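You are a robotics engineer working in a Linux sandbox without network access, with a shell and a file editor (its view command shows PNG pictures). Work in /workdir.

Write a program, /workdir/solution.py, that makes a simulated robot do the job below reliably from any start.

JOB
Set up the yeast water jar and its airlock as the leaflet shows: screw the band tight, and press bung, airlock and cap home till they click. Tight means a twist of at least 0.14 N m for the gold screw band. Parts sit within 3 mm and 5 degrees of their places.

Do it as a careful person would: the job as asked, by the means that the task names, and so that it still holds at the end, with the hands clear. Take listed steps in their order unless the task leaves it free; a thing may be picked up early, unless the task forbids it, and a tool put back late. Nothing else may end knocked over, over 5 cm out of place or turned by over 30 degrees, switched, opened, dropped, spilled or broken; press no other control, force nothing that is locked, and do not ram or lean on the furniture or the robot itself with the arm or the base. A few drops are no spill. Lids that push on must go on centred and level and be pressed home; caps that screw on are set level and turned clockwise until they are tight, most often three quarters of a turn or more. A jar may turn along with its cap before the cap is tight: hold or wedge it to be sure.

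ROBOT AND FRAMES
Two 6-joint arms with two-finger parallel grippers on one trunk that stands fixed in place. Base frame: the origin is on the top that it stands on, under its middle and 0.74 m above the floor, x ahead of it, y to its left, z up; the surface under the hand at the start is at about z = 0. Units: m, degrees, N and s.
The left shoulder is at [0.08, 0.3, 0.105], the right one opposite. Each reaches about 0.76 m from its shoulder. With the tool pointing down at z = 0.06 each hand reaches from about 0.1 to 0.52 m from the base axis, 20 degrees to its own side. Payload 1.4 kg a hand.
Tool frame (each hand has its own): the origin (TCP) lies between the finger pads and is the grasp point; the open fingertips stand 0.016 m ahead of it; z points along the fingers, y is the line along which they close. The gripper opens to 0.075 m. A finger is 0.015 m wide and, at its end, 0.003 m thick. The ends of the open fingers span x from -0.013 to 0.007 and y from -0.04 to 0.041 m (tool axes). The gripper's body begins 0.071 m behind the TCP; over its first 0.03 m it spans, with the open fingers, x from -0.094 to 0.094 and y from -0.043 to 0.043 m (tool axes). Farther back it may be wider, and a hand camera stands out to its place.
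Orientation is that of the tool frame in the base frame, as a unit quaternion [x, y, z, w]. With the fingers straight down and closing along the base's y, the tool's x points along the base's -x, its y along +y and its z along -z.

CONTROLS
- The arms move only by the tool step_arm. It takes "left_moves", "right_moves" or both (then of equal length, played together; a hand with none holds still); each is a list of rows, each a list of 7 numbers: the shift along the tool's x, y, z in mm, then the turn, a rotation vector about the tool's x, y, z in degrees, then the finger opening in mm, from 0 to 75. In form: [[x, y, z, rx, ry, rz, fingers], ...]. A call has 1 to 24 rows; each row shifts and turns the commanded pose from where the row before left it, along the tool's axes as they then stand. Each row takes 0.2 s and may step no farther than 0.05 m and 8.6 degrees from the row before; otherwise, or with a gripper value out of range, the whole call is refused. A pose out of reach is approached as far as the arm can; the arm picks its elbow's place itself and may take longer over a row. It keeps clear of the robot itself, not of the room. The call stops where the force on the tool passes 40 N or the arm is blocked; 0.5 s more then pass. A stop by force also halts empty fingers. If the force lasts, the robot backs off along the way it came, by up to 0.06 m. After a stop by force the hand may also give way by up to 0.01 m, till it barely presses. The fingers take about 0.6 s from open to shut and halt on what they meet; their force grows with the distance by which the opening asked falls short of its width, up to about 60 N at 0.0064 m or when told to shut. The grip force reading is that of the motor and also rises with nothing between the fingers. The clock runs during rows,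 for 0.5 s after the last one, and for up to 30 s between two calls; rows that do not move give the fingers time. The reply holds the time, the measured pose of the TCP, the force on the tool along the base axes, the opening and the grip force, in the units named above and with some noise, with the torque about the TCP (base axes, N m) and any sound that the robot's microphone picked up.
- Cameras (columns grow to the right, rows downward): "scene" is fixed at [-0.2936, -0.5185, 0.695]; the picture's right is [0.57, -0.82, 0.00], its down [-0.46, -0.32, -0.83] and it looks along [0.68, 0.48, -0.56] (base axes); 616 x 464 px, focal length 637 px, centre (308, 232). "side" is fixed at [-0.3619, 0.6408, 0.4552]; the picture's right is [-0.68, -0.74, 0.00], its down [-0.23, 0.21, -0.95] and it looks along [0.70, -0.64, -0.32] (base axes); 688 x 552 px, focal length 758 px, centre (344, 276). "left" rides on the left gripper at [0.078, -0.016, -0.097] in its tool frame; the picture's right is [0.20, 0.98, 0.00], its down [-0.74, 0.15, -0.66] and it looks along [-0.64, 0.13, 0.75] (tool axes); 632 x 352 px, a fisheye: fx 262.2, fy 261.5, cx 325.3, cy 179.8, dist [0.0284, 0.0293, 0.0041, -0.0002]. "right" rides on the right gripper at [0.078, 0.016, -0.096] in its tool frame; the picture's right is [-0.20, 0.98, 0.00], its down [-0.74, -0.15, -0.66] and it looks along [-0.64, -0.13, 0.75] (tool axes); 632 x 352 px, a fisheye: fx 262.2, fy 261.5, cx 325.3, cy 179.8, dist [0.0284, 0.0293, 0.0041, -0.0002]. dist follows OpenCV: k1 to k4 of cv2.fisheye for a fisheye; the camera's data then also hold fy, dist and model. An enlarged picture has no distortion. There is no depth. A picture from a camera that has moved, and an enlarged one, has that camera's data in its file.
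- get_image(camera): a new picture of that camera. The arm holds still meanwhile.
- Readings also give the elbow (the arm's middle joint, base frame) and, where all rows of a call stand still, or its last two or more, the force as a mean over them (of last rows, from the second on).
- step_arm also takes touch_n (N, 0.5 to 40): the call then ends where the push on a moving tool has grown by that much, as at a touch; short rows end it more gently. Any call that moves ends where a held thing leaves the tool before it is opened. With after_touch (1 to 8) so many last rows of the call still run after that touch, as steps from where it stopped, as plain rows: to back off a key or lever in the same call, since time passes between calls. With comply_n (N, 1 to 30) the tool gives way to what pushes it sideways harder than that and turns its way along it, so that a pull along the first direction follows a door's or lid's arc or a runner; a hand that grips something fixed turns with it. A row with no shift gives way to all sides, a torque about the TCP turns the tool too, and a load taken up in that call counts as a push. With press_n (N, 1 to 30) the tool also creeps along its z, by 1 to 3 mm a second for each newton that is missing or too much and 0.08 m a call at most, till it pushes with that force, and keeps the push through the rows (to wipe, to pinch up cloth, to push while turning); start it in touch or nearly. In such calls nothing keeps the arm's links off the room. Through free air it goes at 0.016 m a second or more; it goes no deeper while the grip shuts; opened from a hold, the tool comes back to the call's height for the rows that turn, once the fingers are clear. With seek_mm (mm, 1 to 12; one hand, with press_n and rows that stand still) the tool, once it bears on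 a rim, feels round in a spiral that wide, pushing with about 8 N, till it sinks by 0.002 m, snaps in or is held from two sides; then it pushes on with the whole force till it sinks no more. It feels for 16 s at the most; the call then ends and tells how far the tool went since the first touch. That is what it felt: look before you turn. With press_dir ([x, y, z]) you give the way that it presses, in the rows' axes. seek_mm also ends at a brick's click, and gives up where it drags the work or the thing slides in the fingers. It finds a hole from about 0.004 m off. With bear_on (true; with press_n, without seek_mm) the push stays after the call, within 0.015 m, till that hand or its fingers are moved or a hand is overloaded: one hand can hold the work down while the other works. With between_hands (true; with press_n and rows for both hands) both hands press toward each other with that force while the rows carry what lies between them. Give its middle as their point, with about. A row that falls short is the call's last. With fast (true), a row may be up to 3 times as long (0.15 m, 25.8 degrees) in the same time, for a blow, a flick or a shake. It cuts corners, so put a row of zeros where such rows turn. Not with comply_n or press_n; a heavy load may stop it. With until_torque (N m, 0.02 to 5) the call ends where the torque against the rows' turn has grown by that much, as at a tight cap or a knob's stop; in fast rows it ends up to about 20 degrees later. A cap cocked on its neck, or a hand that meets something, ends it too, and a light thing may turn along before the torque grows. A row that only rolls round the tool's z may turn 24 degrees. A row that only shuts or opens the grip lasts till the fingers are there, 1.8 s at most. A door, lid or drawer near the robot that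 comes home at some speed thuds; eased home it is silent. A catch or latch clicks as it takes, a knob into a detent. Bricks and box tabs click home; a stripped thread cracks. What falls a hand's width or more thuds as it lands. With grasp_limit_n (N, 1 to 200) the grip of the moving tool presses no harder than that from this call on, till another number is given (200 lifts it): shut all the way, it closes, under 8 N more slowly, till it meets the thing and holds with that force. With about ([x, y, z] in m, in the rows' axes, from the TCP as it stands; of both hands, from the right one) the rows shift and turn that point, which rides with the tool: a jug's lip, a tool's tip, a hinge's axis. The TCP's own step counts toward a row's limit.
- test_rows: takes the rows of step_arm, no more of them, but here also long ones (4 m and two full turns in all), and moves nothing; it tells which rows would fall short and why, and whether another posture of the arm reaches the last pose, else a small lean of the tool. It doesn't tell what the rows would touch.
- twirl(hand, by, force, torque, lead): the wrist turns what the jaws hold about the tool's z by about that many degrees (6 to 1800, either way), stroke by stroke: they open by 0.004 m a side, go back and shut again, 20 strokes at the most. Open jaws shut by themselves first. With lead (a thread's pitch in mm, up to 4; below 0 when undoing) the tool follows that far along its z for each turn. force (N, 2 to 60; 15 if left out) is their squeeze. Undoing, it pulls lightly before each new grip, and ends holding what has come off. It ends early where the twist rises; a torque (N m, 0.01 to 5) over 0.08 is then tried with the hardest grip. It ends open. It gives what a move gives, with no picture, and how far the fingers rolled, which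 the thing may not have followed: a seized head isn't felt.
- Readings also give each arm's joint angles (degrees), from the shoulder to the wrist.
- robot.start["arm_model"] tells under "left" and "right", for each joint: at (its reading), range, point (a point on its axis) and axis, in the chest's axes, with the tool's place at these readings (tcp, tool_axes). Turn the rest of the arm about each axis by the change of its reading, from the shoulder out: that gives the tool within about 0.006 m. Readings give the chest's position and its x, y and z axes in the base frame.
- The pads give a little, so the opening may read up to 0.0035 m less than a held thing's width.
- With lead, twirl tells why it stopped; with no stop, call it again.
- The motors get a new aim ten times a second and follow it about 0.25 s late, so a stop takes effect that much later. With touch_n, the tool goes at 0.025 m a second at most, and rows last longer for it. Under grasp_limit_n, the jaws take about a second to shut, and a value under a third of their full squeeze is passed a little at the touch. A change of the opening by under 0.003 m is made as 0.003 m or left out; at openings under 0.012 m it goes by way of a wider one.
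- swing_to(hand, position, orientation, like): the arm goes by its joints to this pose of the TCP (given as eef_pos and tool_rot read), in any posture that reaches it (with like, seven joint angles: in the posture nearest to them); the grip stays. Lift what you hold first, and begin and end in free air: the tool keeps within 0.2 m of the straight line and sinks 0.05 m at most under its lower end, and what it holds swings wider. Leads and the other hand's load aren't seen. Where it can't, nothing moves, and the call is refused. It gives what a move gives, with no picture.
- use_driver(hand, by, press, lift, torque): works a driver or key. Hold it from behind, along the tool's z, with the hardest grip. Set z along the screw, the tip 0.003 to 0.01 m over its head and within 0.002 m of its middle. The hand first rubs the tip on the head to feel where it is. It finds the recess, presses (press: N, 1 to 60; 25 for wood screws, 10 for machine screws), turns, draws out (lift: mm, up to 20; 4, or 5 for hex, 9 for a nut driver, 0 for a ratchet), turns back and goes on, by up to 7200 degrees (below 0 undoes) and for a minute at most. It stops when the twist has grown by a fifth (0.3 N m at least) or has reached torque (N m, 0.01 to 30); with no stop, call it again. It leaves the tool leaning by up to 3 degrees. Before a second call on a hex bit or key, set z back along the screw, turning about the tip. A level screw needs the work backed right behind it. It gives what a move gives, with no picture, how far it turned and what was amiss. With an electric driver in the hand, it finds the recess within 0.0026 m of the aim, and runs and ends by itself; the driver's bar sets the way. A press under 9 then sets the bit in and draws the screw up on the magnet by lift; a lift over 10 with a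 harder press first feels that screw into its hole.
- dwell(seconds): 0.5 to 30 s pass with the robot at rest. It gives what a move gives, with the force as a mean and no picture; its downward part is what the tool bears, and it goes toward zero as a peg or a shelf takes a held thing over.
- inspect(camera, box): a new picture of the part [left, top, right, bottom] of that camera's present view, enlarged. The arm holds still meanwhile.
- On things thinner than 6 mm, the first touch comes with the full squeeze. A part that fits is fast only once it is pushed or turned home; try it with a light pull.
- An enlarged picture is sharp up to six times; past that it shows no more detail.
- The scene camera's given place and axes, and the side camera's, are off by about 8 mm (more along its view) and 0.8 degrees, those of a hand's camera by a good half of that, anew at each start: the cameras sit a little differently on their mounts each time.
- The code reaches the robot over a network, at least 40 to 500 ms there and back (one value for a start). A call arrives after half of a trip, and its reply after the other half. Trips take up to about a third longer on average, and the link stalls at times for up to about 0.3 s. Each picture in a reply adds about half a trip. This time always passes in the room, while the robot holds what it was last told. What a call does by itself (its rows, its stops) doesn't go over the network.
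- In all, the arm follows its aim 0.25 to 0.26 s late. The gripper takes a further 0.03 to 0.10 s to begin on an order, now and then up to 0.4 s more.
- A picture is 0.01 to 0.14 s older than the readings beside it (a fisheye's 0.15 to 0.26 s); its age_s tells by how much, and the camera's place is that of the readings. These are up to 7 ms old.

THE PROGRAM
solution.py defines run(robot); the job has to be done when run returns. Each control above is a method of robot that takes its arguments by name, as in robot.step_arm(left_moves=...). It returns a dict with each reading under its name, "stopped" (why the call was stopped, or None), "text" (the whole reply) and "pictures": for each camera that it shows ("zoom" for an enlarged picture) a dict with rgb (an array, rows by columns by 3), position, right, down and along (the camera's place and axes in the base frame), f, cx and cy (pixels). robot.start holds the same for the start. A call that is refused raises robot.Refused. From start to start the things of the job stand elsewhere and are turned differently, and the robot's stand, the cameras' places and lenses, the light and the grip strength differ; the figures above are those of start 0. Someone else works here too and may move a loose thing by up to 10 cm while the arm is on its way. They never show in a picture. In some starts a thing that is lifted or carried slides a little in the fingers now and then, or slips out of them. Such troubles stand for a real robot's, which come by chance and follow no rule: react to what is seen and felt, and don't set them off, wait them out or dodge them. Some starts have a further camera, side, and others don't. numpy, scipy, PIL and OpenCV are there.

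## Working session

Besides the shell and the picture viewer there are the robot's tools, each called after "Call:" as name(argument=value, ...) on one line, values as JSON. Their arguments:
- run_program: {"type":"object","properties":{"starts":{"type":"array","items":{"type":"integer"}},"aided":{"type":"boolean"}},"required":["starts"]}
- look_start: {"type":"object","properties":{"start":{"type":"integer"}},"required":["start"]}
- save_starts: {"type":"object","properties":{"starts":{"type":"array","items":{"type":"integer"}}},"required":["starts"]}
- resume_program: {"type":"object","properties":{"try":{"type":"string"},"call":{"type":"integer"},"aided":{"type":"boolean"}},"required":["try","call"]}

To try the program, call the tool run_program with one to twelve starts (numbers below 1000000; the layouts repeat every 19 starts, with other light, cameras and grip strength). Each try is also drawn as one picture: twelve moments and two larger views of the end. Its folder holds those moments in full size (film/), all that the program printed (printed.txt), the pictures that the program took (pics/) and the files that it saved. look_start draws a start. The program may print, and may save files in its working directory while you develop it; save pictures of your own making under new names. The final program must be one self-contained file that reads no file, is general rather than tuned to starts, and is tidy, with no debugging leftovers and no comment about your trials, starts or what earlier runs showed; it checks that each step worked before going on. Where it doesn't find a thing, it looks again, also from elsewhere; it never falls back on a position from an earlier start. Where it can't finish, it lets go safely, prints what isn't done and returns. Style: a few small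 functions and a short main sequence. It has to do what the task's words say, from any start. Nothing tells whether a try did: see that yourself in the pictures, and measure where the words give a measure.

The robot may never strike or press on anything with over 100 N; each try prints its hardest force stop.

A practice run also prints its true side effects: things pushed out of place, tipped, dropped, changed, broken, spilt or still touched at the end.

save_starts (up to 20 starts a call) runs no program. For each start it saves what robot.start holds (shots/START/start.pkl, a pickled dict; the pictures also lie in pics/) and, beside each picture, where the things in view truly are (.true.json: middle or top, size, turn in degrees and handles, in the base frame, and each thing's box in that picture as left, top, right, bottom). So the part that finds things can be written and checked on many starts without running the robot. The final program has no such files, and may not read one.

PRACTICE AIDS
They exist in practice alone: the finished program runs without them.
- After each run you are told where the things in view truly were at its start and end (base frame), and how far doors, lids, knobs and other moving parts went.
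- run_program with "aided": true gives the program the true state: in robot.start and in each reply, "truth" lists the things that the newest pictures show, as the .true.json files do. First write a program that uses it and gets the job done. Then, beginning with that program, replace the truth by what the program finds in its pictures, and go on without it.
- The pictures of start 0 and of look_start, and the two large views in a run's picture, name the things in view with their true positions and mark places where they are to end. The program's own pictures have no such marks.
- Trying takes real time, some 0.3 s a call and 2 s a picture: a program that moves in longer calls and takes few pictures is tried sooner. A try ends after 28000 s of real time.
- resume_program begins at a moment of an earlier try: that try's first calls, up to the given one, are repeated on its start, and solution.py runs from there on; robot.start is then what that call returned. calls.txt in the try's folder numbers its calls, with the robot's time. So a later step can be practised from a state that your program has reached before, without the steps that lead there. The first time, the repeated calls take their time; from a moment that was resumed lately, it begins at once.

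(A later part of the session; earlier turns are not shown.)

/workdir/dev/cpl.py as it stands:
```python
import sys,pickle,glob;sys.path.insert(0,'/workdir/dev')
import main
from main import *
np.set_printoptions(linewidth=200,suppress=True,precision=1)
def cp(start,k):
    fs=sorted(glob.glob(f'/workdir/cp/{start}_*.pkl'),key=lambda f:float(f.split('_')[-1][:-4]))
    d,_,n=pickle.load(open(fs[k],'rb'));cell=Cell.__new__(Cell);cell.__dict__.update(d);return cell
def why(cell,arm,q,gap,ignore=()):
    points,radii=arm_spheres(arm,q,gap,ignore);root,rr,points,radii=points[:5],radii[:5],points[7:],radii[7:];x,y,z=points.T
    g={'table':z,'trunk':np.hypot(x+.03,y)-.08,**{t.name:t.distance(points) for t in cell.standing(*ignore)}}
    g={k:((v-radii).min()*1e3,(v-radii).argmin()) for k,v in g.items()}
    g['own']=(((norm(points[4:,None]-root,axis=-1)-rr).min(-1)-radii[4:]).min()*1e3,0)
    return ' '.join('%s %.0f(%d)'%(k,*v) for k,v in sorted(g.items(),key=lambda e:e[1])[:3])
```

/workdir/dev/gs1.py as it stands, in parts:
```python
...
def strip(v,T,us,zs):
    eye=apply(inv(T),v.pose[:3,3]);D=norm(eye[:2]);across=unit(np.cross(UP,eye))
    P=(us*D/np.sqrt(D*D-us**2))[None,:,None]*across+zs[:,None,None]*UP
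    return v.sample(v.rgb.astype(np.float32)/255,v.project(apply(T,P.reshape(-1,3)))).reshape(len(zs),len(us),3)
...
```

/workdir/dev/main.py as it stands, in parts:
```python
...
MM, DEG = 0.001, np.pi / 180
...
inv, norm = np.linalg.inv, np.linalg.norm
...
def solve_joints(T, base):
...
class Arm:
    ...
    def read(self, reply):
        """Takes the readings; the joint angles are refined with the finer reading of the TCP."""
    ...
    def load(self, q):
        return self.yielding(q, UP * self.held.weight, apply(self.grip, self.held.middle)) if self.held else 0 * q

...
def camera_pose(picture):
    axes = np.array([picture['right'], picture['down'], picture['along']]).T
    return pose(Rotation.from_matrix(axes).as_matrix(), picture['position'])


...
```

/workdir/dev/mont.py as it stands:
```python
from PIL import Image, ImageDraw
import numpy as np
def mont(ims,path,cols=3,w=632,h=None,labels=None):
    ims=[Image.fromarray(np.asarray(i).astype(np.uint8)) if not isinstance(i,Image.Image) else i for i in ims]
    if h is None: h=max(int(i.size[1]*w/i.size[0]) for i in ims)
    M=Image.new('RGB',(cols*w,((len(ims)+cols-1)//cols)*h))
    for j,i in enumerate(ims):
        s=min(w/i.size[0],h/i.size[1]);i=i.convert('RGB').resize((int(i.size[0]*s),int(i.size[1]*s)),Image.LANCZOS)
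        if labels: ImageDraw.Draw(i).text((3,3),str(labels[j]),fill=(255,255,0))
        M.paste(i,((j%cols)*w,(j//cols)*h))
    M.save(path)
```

```bash
cd /workdir; for d in runs/0{26,27,28,29,30,31,32,33,34,41}_*; do [ -f $d/log.txt ] || continue; python3 - $d <<'E'
import sys,re
L=open(sys.argv[1]+'/log.txt').read().splitlines()
for i,l in enumerate(L):
    if l.startswith('TROUBLE') and ('left the tool' in l or 'slid' in l):
        name=l.split()[1]
        t=[x for x in L[i:] if x.strip().startswith('truth '+name)][:1]
        s=[x for x in L[i:i+60] if x.startswith('spot '+name)][:1]
        print(sys.argv[1][5:],name,t,s, open(sys.argv[1]+'/printed.txt').read().splitlines()[-1:])
E
done 2>&1 | cut -c1-260; tail -130 runs/040_start1025/calls.txt | awk '{printf "%s:%s:%s ",$1,$2,substr($4,1,4)}'; tail -130 runs/040_start1025/calls.txt | grep -v "step_arm$\|swing_to$\|inspect$" | head
```

```text
027_start137 strainer [] ['spot strainer [250.4  116.69] [0.   0.02 0.  ]'] ['Not done: bung, airlock, float, cap']
027_start138 airlock [] ['spot airlock [258.74 -96.82] [0.2  0.49 0.14]'] ['Done.']
027_start142 jar [] ['spot jar [426.73 114.38] [0.61]'] ['Not done: band, bung, airlock, float, cap']
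027_start150 jar [] ['spot jar [486.31 477.99] [0.61]'] ['Not done: cap']
027_start151 band [] ['spot band [388.   164.99] [0.13 0.22 0.12]'] ['Not done: float, cap']
033_start176 airlock [] [] ['TypeError: find() takes 2 positional arguments but 3 were given']
033_start189 airlock [] [] ['TypeError: find() takes 2 positional arguments but 3 were given']
034_start176 disc ['   truth disc [310. 330.  22.] 0 believed [305.08 326.74  23.39] 0.12'] ['spot disc [302.57 326.93] [0.82 0.27 0.28 0.4 ]'] ['Done.']
034_start178 jar ['   truth jar [365. -15.  82.] 71 believed [ 455.36 -472.84   64.34] 0.32'] ['spot jar [367.65  17.38] [0.17]'] ['Not done: jar, strainer, disc, band, bung, airlock, float, cap']
852:1229.7:insp 853:1231.9:step 854:1233.1:step 855:1234.5:step 856:1235.7:step 857:1236.8:step 858:1238.0:step 859:1239.2:step 860:1240.0:swin 861:1240.1:insp 862:1241.5:swin 863:1241.6:insp 864:1246.1:step 865:1247.3:step 866:1248.5:step 867:1249.7:step 868:1250.5:swin 869:1250.5:insp 870:1251.9:swin 871:1252.0:insp 872:1254.3:step 873:1255.5:step 874:1256.3:swin 875:1256.4:insp 876:1257.8:swin 877:1257.9:insp 878:1260.2:step 879:1261.3:step 880:1262.5:step 881:1263.5:step 882:1264.5:step 883:1266.3:step 884:1267.2:swin 885:1267.3:insp 886:1268.6:swin 887:1268.7:insp 888:1273.7:step 889:1274.7:step 890:1277.9:step 891:1280.7:step 892:1283.1:step 893:1286.2:step 894:1287.0:swin 895:1287.1:insp 896:1290.1:step 897:1292.3:step 898:1293.3:step 899:1294.2:step 900:1297.2:step 901:1299.2:step 902:1303.3:step 903:1304.1:swin 904:1304.2:insp 905:1308.6:step 906:1312.2:step 907:1313.0:swin 908:1313.1:insp 909:1315.4:step 910:1316.2:swin 911:1316.3:insp 912:1321.2:step 913:1322.1:step 914:1330.9:step 915:1332.7:step 916:1335.1:step 917:1335.9:swin 918:1336.0:insp 919:1338.5:step 920:1340.5:step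 921:1341.7:step 922:1342.9:step 923:1344.1:step 924:1345.3:step 925:1346.5:step 926:1347.3:step 927:1348.1:step 928:1348.9:step 929:1349.7:step 930:1350.5:step 931:1351.3:step 932:1352.0:step 933:1354.0:step 934:1354.8:swin 935:1356.7:step 936:1361.2:step 937:1363.5:step 938:1364.5:step 939:1367.1:step 940:1369.9:step 941:1370.7:swin 942:1370.8:insp 943:1372.3:swin 944:1372.4:insp 945:1377.8:step 946:1378.9:step 947:1380.1:step 948:1380.9:swin 949:1381.0:insp 950:1382.5:swin 951:1382.6:insp 952:1385.0:step 953:1385.8:step 954:1386.6:step 955:1387.4:step 956:1388.2:step 957:1388.9:step 958:1390.3:step 959:1391.2:swin 960:1391.2:insp 961:1392.7:swin 962:1392.8:insp 963:1395.6:step 964:1396.4:step 965:1397.4:step 966:1398.4:step 967:1399.4:step 968:1400.4:step 969:1401.4:step 970:1402.4:step 971:1403.4:step 972:1404.4:step 973:1406.6:step 974:1407.6:step 975:1409.4:step 976:1410.2:swin 977:1410.2:insp 978:1411.7:swin 979:1411.8:insp 980:1417.6:step 981:1421.4:step 
```

View /workdir/runs/040_start1025/film.png

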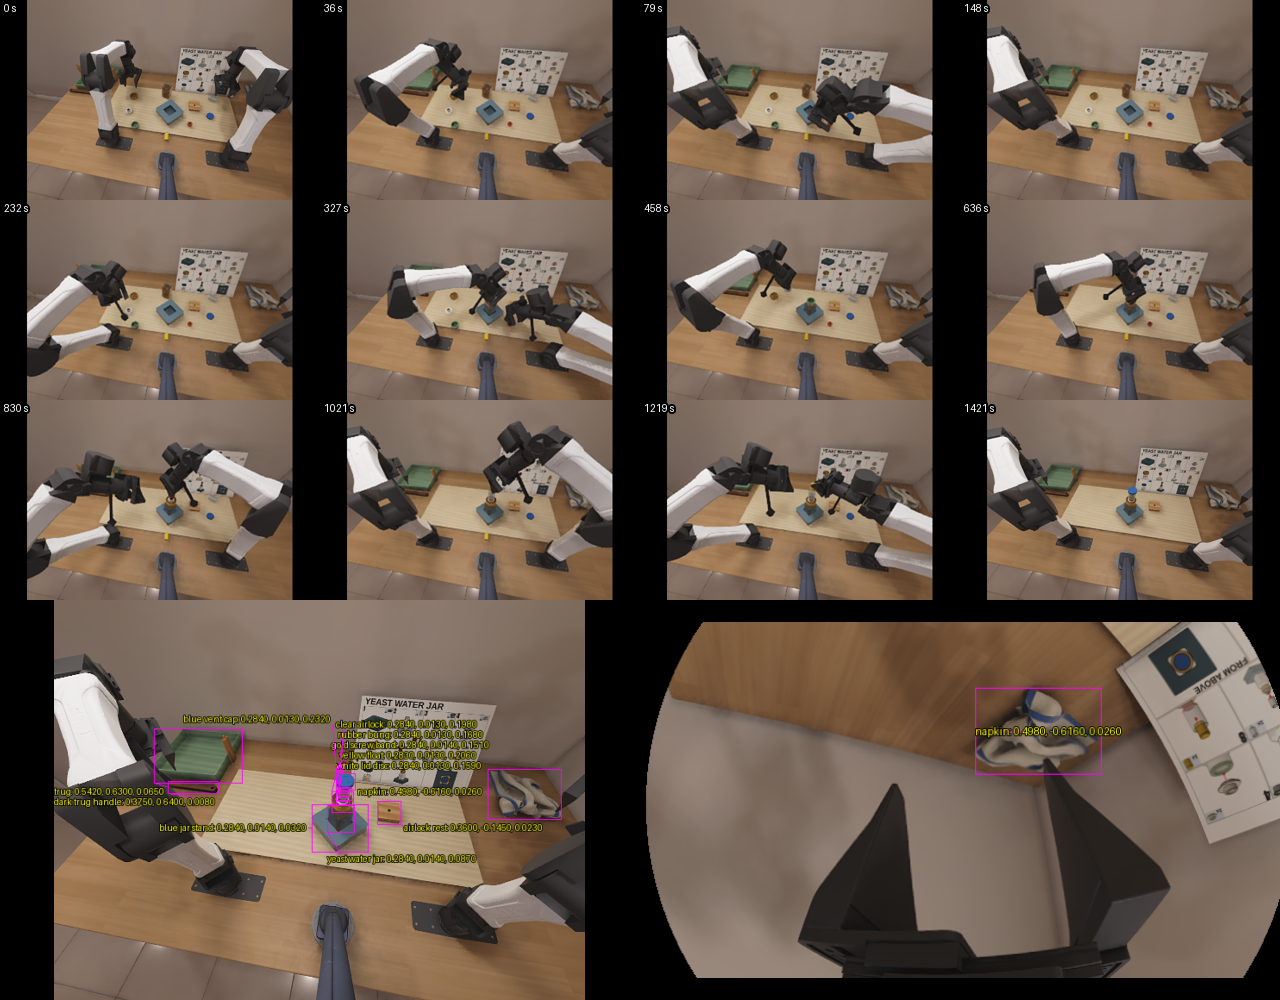

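```bash
cd /workdir/dev; python3 - <<'E'
from gs import *
d='/workdir/runs/040_start1025'
pics=sorted(glob.glob(d+'/pics/*_zoom.png'),key=lambda f:int(os.path.basename(f).split('_')[0]))
calls=[l.split() for l in open(d+'/calls.txt') if 'inspect' in l]
cell=cp(1022,0)
from mont import mont
ims=[];lab=[]
for c,f in list(zip(calls,pics))[-17:-7]:
    p=json.load(open(f[:-3]+'json'))
    print(c[0],c[1],np.array(p['position'])*1e3,*[solve_joints(camera_pose(p)@inv(a.mount),a.base)/DEG for a in cell.arms]);ims.append(Image.open(f));lab.append(c[0])
mont(ims,'/tmp/m.png',cols=5,w=320,h=320,labels=lab)
E
grep -rh "out of reach" ../runs/0[23]*/log.txt | sort | uniq -c | head; python3 - <<'E'
import pickle,glob,numpy as np
np.set_printoptions(linewidth=200,suppress=True,precision=1)
for f in sorted(glob.glob('/workdir/runs/0[234]*/sent.pkl')):
    for s in pickle.load(open(f,'rb')):
        if 'out of reach' in s['text']:
            print(f[14:-9],s['side'],s['by'],np.degrees(s['q0']),np.degrees(s['aims'][-1]),np.degrees(s['q']),[l for l in s['text'].splitlines() if 'reach' in l])
E
```

```text
875 1256.4 [208.4 -71.  182.6] [ -71.3   67.6  -57.3  250.6  -51.6 -147.6] [ 51.7 -29.5 137.1 -11.9  -5.    1.3]
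877 1257.9 [120.8 147.6 281.8] [-37.7 -35.5 110.2  53.7   0.9 -34.3] [ 77.7  58.  -57.3 208.7  44.5  70.3]
885 1267.3 [ 180.7 -111.9  190.7] [ -76.    68.2  -57.3  251.3  -46.8 -149.4] [ 50.7 -42.8 140.5  -2.4  -6.2   0.8]
887 1268.7 [120.8 147.6 281.8] [-37.7 -35.5 110.2  53.7   0.9 -34.3] [ 77.7  58.  -57.3 208.7  44.5  70.3]
895 1287.1 [ 154.8 -250.   267.2] [-69.1  62.1 -57.3 179.7  -4.8 -60.1] [ 14.9 -11.2 102.4  84.5  -4.9   0.7]
904 1304.2 [ 56.5 146.7 225.2] [-65.9 -30.7 114.8  70.9 -24.6 -50. ] [ 82.6  56.2 -57.3 188.7  33.7  71.8]
908 1313.1 [ 226.7 -231.9  268.8] [-62.1  59.3 -57.3 173.5 -10.8 -62.9] [20.9  1.9 86.7 80.2  3.1 -4. ]
911 1316.3 [ 145.9 -195.8  266.3] [-69.7  57.1 -57.3 171.9 -11.2 -52.3] [ 29.7 -12.3  99.1  83.3   9.8  22. ]
918 1336.0 [ 218.5 -108.9  104.9] [-65.9  37.5  71.2  29.3  -0.3  -3.2] [ 39.2   5.1 112.5  75.3  40.3  83.2]
942 1370.8 [197.3 110.  293.4] [-49.9  -1.5  78.7  63.5   4.3   1.7] [ 63.6  49.4 -57.3 210.4  33.2 100.1]
      2 TROUBLE bung the right arm stopped: out of reach
      2 TROUBLE cap the left arm stopped: out of reach
      1 TROUBLE strainer the right arm stopped: out of reach
027_start140 right ['play', 'go', 'take'] [-27.4 -40.7 140.3  65.4 -23.8 -50.7] [-17.9 -35.8 150.   48.5 -19.5 -40.5] [-23.  -38.7 144.6  58.  -22.  -46.2] ["right hand out of reach, approached as far as the arm can: row 5 (row 5: the arm would meet the robot's body; short by 0.009 m and 0.0 degrees)"]
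027_start140 right ['play', 'go', 'take'] [-27.1 -40.9 140.2  66.  -23.8 -50.7] [-17.8 -35.9 150.   48.7 -19.6 -40.4] [-22.6 -38.6 144.4  58.3 -21.9 -45.8] ["right hand out of reach, approached as far as the arm can: row 5 (row 5: the arm would meet the robot's body; short by 0.01 m and 0.0 degrees)"]
027_start150 left ['play', 'go', 'travel'] [-15.1 -38.7 118.1  72.2 -18.2 -26.9] [ 21.5 -20.1 104.9  88.8  29.4  74.7] [ 19.8 -21.4 107.   86.9  26.5  69.9] ['left hand out of reach, approached as far as the arm can: row 16 (row 16: joint 4 at its end (1 is at the shoulder); short by 0.004 m and 3.0 degrees)']
027_start150 left ['play', 'go', 'travel'] [-12.5 -38.5 115.8  74.8 -12.  -18.3] [ 26.4 -17.5 103.8  89.1  30.   78.7] [ 23.9 -19.  106.   86.7  26.9  72.8] ['left hand out of reach, approached as far as the arm can: row 14 (row 14: joint 4 at its end (1 is at the shoulder); short by 0.005 m and 3.0 degrees)']
033_start175 right ['play', 'nudge', 'settle'] [80.5 46.5 53.  57.4  6.2 26.9] [80.5 47.  53.  57.8  6.2 26.9] [80.5 47.  53.9 57.4  6.1 26.9] ["right hand out of reach, approached as far as the arm can: row 2 (row 2: the arm would meet the robot's body; short by 0.003 m and 1.0 degrees)"]
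```

View /tmp/m.png

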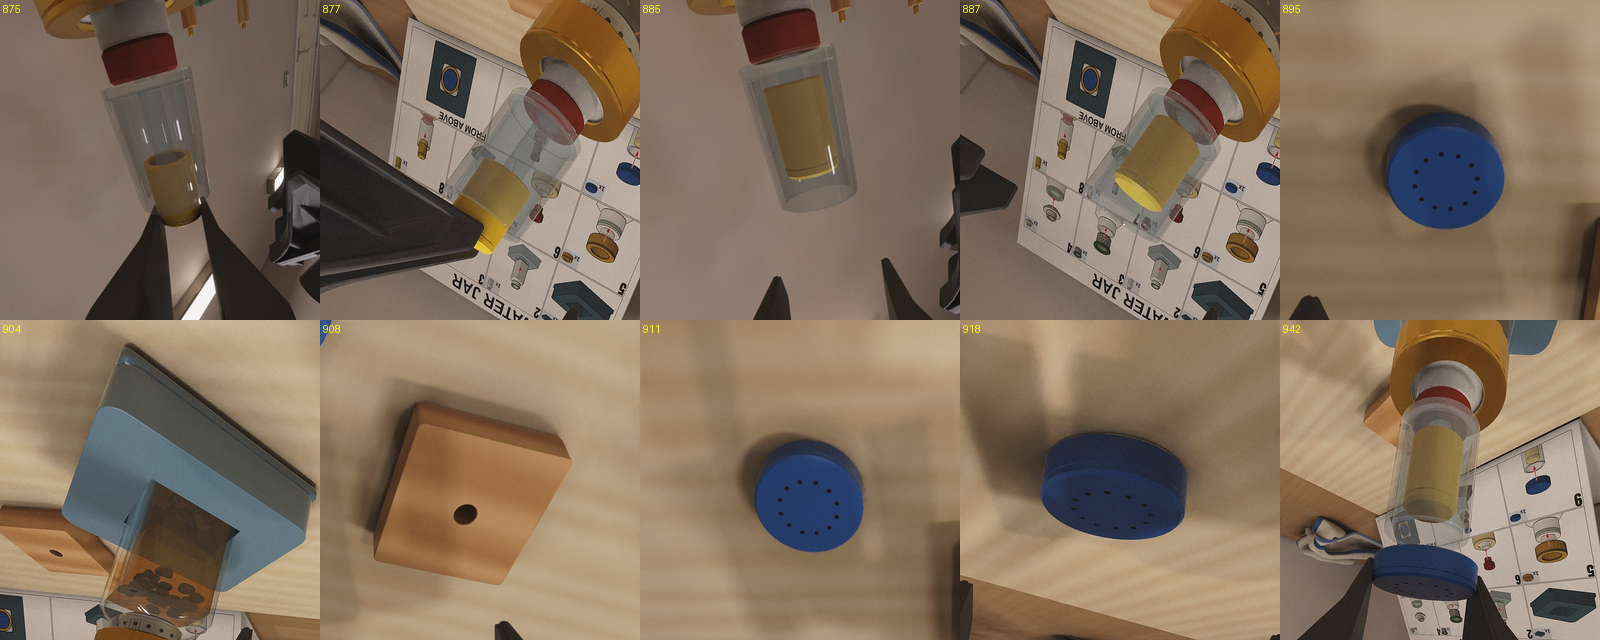

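```bash
cd /workdir/dev; cat fake.py | head -70; cat t7.py | head -50; cat t8.py | head -60
```

```text
"""a robot without pictures, with crude joint friction, to shake out plain bugs"""
import pickle,numpy as np,main
from main import *
FR=FRICTION.copy()*0.9
class Fake:
    class Refused(Exception): pass
    def __init__(s,n):
        s.start=pickle.load(open(f'/workdir/shots/{n%19}/start.pkl','rb'));s.r=dict(s.start);s.a={k:Arm(s,k) for k in ('left','right')};s.T={k:chain(a.q,a.base)[6] for k,a in s.a.items()};s.t=0
        s.q={k:a.q.copy() for k,a in s.a.items()};s.calls=0
    def rep(s):
        s.calls+=1
        for k,a in s.a.items():
            q=s.q[k];s.r[k+'_joint angles']=np.insert(q*a.mirror/DEG+[0,0,0,0,90,0],2,0);s.r[k+'_eef_pos']=chain(q,a.base)[6][:3,3]
        return dict(s.r,stopped=None,text='',time_s=s.t)
    def follow(s,sd,short=False):
        aim=solve_joints(s.T[sd],s.a[sd].base);f=KICK if short else FR
        s.q[sd]=np.clip(s.q[sd],aim-f,aim+f)
    def step_arm(s,left_moves=(),right_moves=(),**k):
        for sd,m in (('left',left_moves),('right',right_moves)):
            assert len(m)<=24
            for i,r in enumerate(m):
                assert norm(r[:3])<=50 and norm(r[3:6])<=8.6 and 0<=r[6]<=75,r
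                s.T[sd]=s.T[sd]@twist(np.array(r[:6])*spread(1,1));s.t+=.2;s.r[sd+'_finger_gap']=r[6]/1e3
                s.follow(sd,i<len(m)-1)
        s.t+=.7;return s.rep()
    def swing_to(s,hand,position,orientation,like):
        s.T[hand]=pose(Rotation.from_quat(orientation).as_matrix(),position);s.follow(hand);s.t+=1;return s.rep()
from t5 import *
rg=np.random.default_rng(int(sys.argv[1]))
for k in range(int(sys.argv[2])):
    n=rg.integers(19);name=rg.choice(['strainer','disc','bung','airlock','float','bung','strainer'])
    def change(cell):
        th=cell.things[name]
        while True:
            spot=th.centre()*[1,1,0]+np.r_[rg.uniform(-.06,.06,2),0]
            if min(t.distance(spot[None]+.02*UP)[0] for t in cell.standing(cell.board,th))>.04: break
        yaw=rg.uniform(0,360);th.pose=resting(cell,th,spot,th.leans[0],[yaw])[0];print(name,(spot[:2]*1e3).astype(int),int(yaw),end=' ')
    trial(n,change,name)
"""all layouts, with calibration-like offsets"""
from t5 import *
rng=np.random.default_rng(int(sys.argv[1]))
def change(cell):
    D=pose(turn(2,rng.normal(0,1)*DEG),np.r_[rng.normal(0,7,2),0]*MM)
    for t in cell.things.values():
        t.pose=D@t.pose
        if t not in (cell.board,cell.stand): t.pose=shifted(t.pose,np.r_[rng.normal(0,2.5,2),max(0,rng.normal(0,1.5))]*MM)
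for n in range(19): trial(n,change)
```

```bash
cd /workdir; ls; ls dev | head -80; cat src/g_place.py
```

```text
build.sh
cp
dev
pics
runs
shots
solution.py
src
start0
tab.py
__pycache__
c1.py
c2.py
c3.py
c4.py
c5.py
c6.py
cal22.pkl
cal3.pkl
cal41.pkl
col1.py
cpl.py
dims.py
drift.py
drift2.py
e1.py
e2.py
e3.py
e4.py
e5.py
e6.py
e7.py
e8.py
e9.py
ed.py
exp_work.py
f1.py
fake.py
final.py
final_040.py
fj.py
fj2.py
fj3.py
fj4.py
fj5.py
fj6.py
fj7.py
fl.py
g1.py
gs.py
gs1.py
gs2.py
gs3.py
gs4.py
hov.py
j1.py
j2.py
k1.py
kin0.py
kin1.py
lg.sh
lint.py
main.py
main_027.py
main_032.py
main_033.py
main_034.py
mont.py
nud.py
o1.py
o2.py
o3.py
o4.py
o5.py
o6.py
o7.py
p1.py
p2.py
p3.py
p4.py
p5.py
p6.py
p7.py
p8.py
plot.py
rec.py
refine.py
s1.py
s2.py
shapes0.py
# ---------------------------------------------------------------- putting on

PITCH, TWIST_STEP = 4 * MM, 4 * DEG
TIGHT = 0.28        # N m above the running twist; 0.14 is asked


def watch(cell, arm, step):
    """Brings the other arm's camera to where it sees the joint from the side."""
    watcher, point = cell.other(arm), step.over_base(step.entry)[:3, 3]
    own = heading((arm.tool() @ arm.eye())[:3, 3] - point)
    for farthest, highest in [(0.3, 35), (0.42, 55)]:
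        q, eyes = cell.viewpoints(watcher, point, (0.17, farthest), (8, highest), 60000)
        cost = 3 * np.abs(np.cos(heading(eyes - point) - own)) + norm(eyes - point, axis=1) / 0.15 + 0.3 * strain(q)
        with suppress(Blocked):
            return cell.travel_to_any(watcher, q[np.argsort(cost)])
    raise Blocked(f'the {watcher.side} camera cannot get a view of the {step.base.name}')


def gauge(cell, arm, step):
    """Both cameras' views of the joint, each set right by the things that stand there, and those of them that count."""
    below, above = min(step.entry, 75 * MM), min(step.part.height, 60 * MM)
    point, size = step.over_base(step.entry + (above - below) / 2)[:3, 3], 0.13 if below > 30 * MM else 0.1
    near, firm, hidden, views = cell.stack[-3:], cell.stack[-3:], [*cell.stack, step.part], []
    if cell.bung in cell.stack:         # the disc, with all that is pressed into it, has play under the band
        near, firm = cell.stack[3:], [thing for thing in cell.stack[3:] if thing not in (cell.band, cell.float)]
    for looker in (arm, cell.other(arm)):
        view = looker.look(point, size)
        for things, reach in [(near, 7 * MM), (firm, 3 * MM)]:
            shifts = sideways(view, point, reach, reach / 18)
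            votes = sum(edge_votes(view, thing, shifts, 2, hidden, cell.hands())[0] for thing in things)
            view.pose = shifted(view.pose, -shifts[votes.argmax()])
        share = fit([view], firm, {view: spread(1.5, 0.3)}, hidden, cell.hands(), (6, 4, 3, 2))
        note(' gauge', looker.side, (view.pose - looker.tool() @ looker.eye())[:3, 3] / MM, share)
        views.append(view)
    return views, firm


def refine(cell, step, views, stack):
    """Fits the part, the views and those things under it that have play all together."""
    free = {step.part: spread(3, 3), **{view: spread(1, 0.2) for view in views}}
    free.update({thing: spread([0.2, 0.2, 0.01], [0.01, 0.01, 0.2]) for thing in stack if cell.bung not in stack})
    shares = fit(views, [step.part, *stack], free, cell.stack, cell.hands(), (3, 2, 2))
    note(' refine', shares, 'on base', untwist(inv(step.base.pose) @ step.part.pose) / spread(1, 1))
    SHOW(views, [step.part, *stack], cell)
    if max(share / thing.least for share, thing in zip(shares[1:], stack)) < 0.9:
        raise Trouble(f'the {step.base.name} is not where it was')
    if shares[0] < 0.9 * step.part.least:
        raise Trouble(f'the {step.part.name} is not seen over the {step.base.name}')
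    return shares[0]


def measure(cell, arm, step, rough):
    """Finds where the held part is over its base; rough allows for its having slid in the fingers."""
    part = step.part
    part.pose, part.squash[1] = arm.tool() @ arm.grip, min(1, (arm.gap + 1.5 * MM) / step.width)
    views, stack = gauge(cell, arm, step)
    tool, near = views[0].pose @ inv(arm.eye()), np.arange(-1.5, 1.6, 0.5)
    share = locate(views, part, [part.pose], grid(near, near, near) * MM, 2, spread(3, 3), cell.stack, cell.hands())
    if rough or share < 0.85 * step.share:
        pivot, far, first = tool @ pose(p=step.pad), np.arange(-9, 9.1, 0.6), (share, part.pose)
        poses = pivot @ pose(turn(1, np.arange(-12, 13, 3) * DEG)) @ inv(pivot) @ tool @ arm.grip
        share = locate(views, part, poses, grid(far, near[1::2], far) * MM @ tool[:3, :3].T, 2, spread(3, 3), cell.stack, cell.hands(), 3)
        note(' rough', first[0], share)
        share, part.pose = max(first, (share, part.pose), key=lambda entry: entry[0])
    refine(cell, step, views, stack)
    note(' measure', untwist(inv(arm.tool() @ arm.grip) @ part.pose) / spread(1, 1), arm.gap / MM)
    arm.grip, step.share = inv(arm.tool()) @ part.pose, share


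def aligned(arm, step, height):
    """The held part's pose on its base's axis at this height, with its spin changed as little as may be."""
    spin = heading((inv(step.base.pose) @ arm.tool() @ arm.grip)[:3, 0])
    return step.over_base(height, spin - wrap(spin, np.pi / 2) if step.part.core else spin)


def foot_height(arm, step):
    return (inv(step.base.pose) @ arm.tool() @ arm.grip)[2, 3]


def centre(cell, arm, step, height, above=0):
    """Moves and measures by turns until the part needs hardly any more."""
    for count in range(4):
        if arm.settle(aligned(arm, step, height), arm.grip, 0.4 * MM, above) < 0.8 * MM or count == 3:
            return
        measure(cell, arm, step, False)


def bearing(arm, goal, force):
    """The aim that takes the held part to the goal and pushes it down with this force."""
    q = arm.joints(goal @ inv(arm.grip))
    return q + arm.lead(q - arm.q) + arm.load(q) + arm.yielding(q, -force * UP, arm.grip[:3, 3])


def bear(arm, step, height, force):
    arm.play(arm.glide(arm.aim, bearing(arm, aligned(arm, step, height), force), 0.15))
    now = inv(aligned(arm, step, 0)) @ arm.tool() @ arm.grip
    note('bear', force, height / MM, untwist(now) / spread(1, 1), arm.force, arm.gap / MM, arm.overreach(arm.q, arm.aim) / MM, arm.snapped)


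def enter(cell, arm, step):
    """Lowers the part into its base; where it bears on the rim, lifts it and aims anew."""
    for _ in range(3):
        measure(cell, arm, step, True)
        centre(cell, arm, step, step.entry, above=9 * MM)
        arm.sink(step.over_base(step.entry - 3 * MM), arm.grip)
        note('dip', (inv(step.base.pose) @ arm.tool() @ arm.grip)[:3, 3] / MM, step.entry / MM, arm.force)
        for force in (0, 2):
            bear(arm, step, step.release, force)
            if foot_height(arm, step) < step.entry - 3.5 * MM:
                break
        hanging = arm.grip
        measure(cell, arm, step, False)
        if step.entered():
            if step.push:               # it is to be pressed home where it hung, not where it has dragged its base
                drag = arm.tool()[:2, :3] @ (apply(arm.grip @ inv(hanging), step.pad) - step.pad)
                arm.grip = shifted(arm.grip, -np.clip(drag, -1.5 * MM, 1.5 * MM) @ arm.tool()[:2, :3])
            return
        lift(arm, 12 * MM)
    raise Trouble(f'the {step.part.name} does not go into the {step.base.name}')


def put_on(cell, arm, step):
    carry(cell, arm, step, step.over_base(step.release, step.spins), step.entry - step.release + 15 * MM, step.push)
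    watch(cell, arm, step)
    enter(cell, arm, step)
    if step.part is cell.float:
        centre(cell, arm, step, step.release)


def upright(arm):
    return arm.tool()[2, 2] < -0.7


def press(arm, step):
    """Pushes harder and harder, as far as the arm can in this posture. Returns whether the part is home."""
    bear(arm, step, step.seat, 2)
    arm.jaws(0, 40)
    most = 0.135 if upright(arm) else 0.1
    for force in np.arange(3.5, 31, 1.5):
        aim = bearing(arm, aligned(arm, step, step.seat), force)
        if arm.snapped or room(aim) < 0 or arm.overreach(arm.q, aim) > most or arm.send([(arm.aim + aim) / 2, aim]):
            break
        note('press', force, untwist(inv(aligned(arm, step, 0)) @ arm.tool() @ arm.grip) / spread(1, 1), arm.force, arm.gap / MM, arm.overreach(arm.q, arm.aim) / MM, arm.snapped)
    return arm.snapped or force > 26


def arc(cell, arm, step, way):
    """The held part's spins, in small turns one way round from here, as far as the arm can follow."""
    now = inv(step.base.pose) @ arm.tool() @ arm.grip
    spins = heading(now[:3, 0]) + way * TWIST_STEP * np.arange(50)
    q = arm.joints(step.over_base(now[2, 3], spins) @ inv(arm.grip))
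    able = (room(q) > 4 * DEG) & (cell.clearance(arm, q, 75 * MM, cell.stack) > 5 * MM)
    able[:able[:6].argmax()] = True
    return spins[:max(np.argmin([*able, False]), 2)]


def screw(cell, arm, step):
    """Turns the held part clockwise, stroke by stroke. Returns whether the twist rose well above the running twist."""
    twists, start = [], foot_height(arm, step)
    height = lambda: max(start - len(twists) * TWIST_STEP * PITCH / (2 * np.pi), step.seat)
    cell.park(cell.other(arm))
    while len(twists) < 300:
        for spin in arc(cell, arm, step, -1)[1:]:
            arm.play([bearing(arm, step.over_base(height(), spin), 3)])
            twists.append(arm.torque[2])
            if twists[-1] > np.clip(np.median(twists), 0.05, 0.2) + TIGHT:
                note('twists', len(twists), (np.array(twists) * 100).astype(int), foot_height(arm, step) / MM)
                return True
        arm.relax()
        arm.jaws(75 * MM)
        back = step.over_base(height(), arc(cell, arm, step, 1))
        note('stroke', len(twists), len(back), foot_height(arm, step) / MM, height() / MM)
        q = arm.joints(back @ inv(arm.grip))
        arm.play(q + arm.lead(3 * np.gradient(q, axis=0)))
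        arm.relax()
        arm.settle(back[-1], arm.grip, 0.9 * MM)
        arm.jaws(0, step.squeeze)
    return False


def check(cell, arm, step):
    """Measures how the part sits on its base. Returns the share of its outline that is seen."""
    part = step.part
    seat = part.pose = step.over_base(step.seat, heading((inv(step.base.pose) @ part.pose)[:3, 0]))
    views, stack = gauge(cell, arm, step)
    shifts = grid(*[np.arange(-3, 3.1, 0.75)] * 2, np.arange(-3, 14, 0.5)) * MM
    locate(views, part, [seat], shifts, 2, spread(2, 2), cell.stack, cell.hands())
    share = refine(cell, step, views, stack)
    note('check', part.name, np.array(step.misplacement()) / [MM, MM, DEG], step.fast, step.done())
    return share


def SHOW(*a):
    pass
```

```bash
cd /workdir; cat src/h_main.py; cmp solution.py dev/final_040.py && echo same
```

```text
# ---------------------------------------------------------------- the job

def work(cell, step):
    """Brings the part to its seat and fastens it; one that has entered already is only fastened."""
    again = step.entered() and (step.push or step.screwed)
    hold = step.from_above() if again else step
    arm = take_again(cell, hold) if again else pick(cell, step)
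    arm.snapped = False
    if not again:
        put_on(cell, arm, step)
    if step.push:
        step.fast, step.clicked = press(arm, hold), arm.snapped
    if step.screwed and upright(arm):
        step.fast = screw(cell, arm, hold)
    let_go(arm, hold)
    if again or step.screwed:
        watch(cell, arm, step)
    check(cell, arm, step)


def free_hands(cell, step):
    """Leaves the part on its base or on the board, and parks both arms."""
    for arm in cell.arms:
        if arm.held:
            arm.relax()
            arm.jaws(0, arm.hold.squeeze)
            slid = arm.held is cell.jar and not holds(arm, step)
            if slid and arm.hold is step:
                arm.hold = step.by_neck()
                arm.grip = arm.grip @ pose(p=UP * (step.grip_heights[0] - arm.hold.grip_heights[0]))
            step.part.pose = arm.tool() @ arm.grip
            if not holds(arm, arm.hold):
                arm.held = None
            elif slid or not step.entered():
                lift(arm)
                cell.park(cell.other(arm))
                set_aside(cell, arm, arm.hold)
        if arm.at_part:
            let_go(arm, step)
    for arm in cell.arms:
        with suppress(Blocked):
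            cell.park(arm)


def look_on_base(cell, step):
    """Whether the part is seen on its base."""
    was, point = step.part.pose, step.over_base(step.entry)[:3, 3]
    step.part.pose = step.over_base(step.seat, 0)
    with suppress(Trouble):
        arm = min(cell.arms, key=lambda arm: norm(arm.base[:3, 3] - point))
        aim_camera(cell, arm, point, 0, (15, 45))
        watch(cell, arm, step)
        if check(cell, arm, step) > 1.25 * step.part.least:
            return True
    step.part.pose = was
    return False


def recover(cell, step):
    """Frees the hands and finds out where things are now."""
    at_stack, thorough = step.near_base(), step.troubles % 3 == 2
    free_hands(cell, step)
    if at_stack or thorough:
        with suppress(Trouble):
            find_stack(cell)
    if thorough:
        for thing in cell.loose():
            if thing is not step.part:
                with suppress(Trouble):
                    find(cell, thing)
    if step.part is cell.jar or not (step.near_base() and look_on_base(cell, step)):
        find(cell, step.part, step.troubles // 2)


def assemble(cell, step):
    """Works at the step until the part is seen to sit right. Returns whether it does."""
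    troubled = step.part.pose is None
    for _ in range(8):
        try:
            if troubled:
                recover(cell, step)
            troubled = cell.searching = False
            if not step.done():
                work(cell, step)
            if step.done():
                return True
        except cell.troubles as trouble:
            print(f'{step.part.name}: {trouble}')
            note('TROUBLE', step.part.name, trouble)
            step.troubles, troubled = step.troubles + 1, True
    return False


def run(robot):
    cell = Cell(robot)
    steps = make_steps(cell)
    step, undone = steps[0], [step.part.name for step in steps]
    try:
        rise(cell)
        survey(cell)
        for step in steps:
            if not assemble(cell, step):
                break
            if step.in_place():
                undone.remove(step.part.name)
            step.part.pose = step.seated()
            cell.stack.append(step.part)
    except cell.troubles as trouble:
        print(trouble)
    with suppress(*cell.troubles):
        free_hands(cell, step)
    print('Not done: ' + ', '.join(undone) if undone else 'Done.')
same
```

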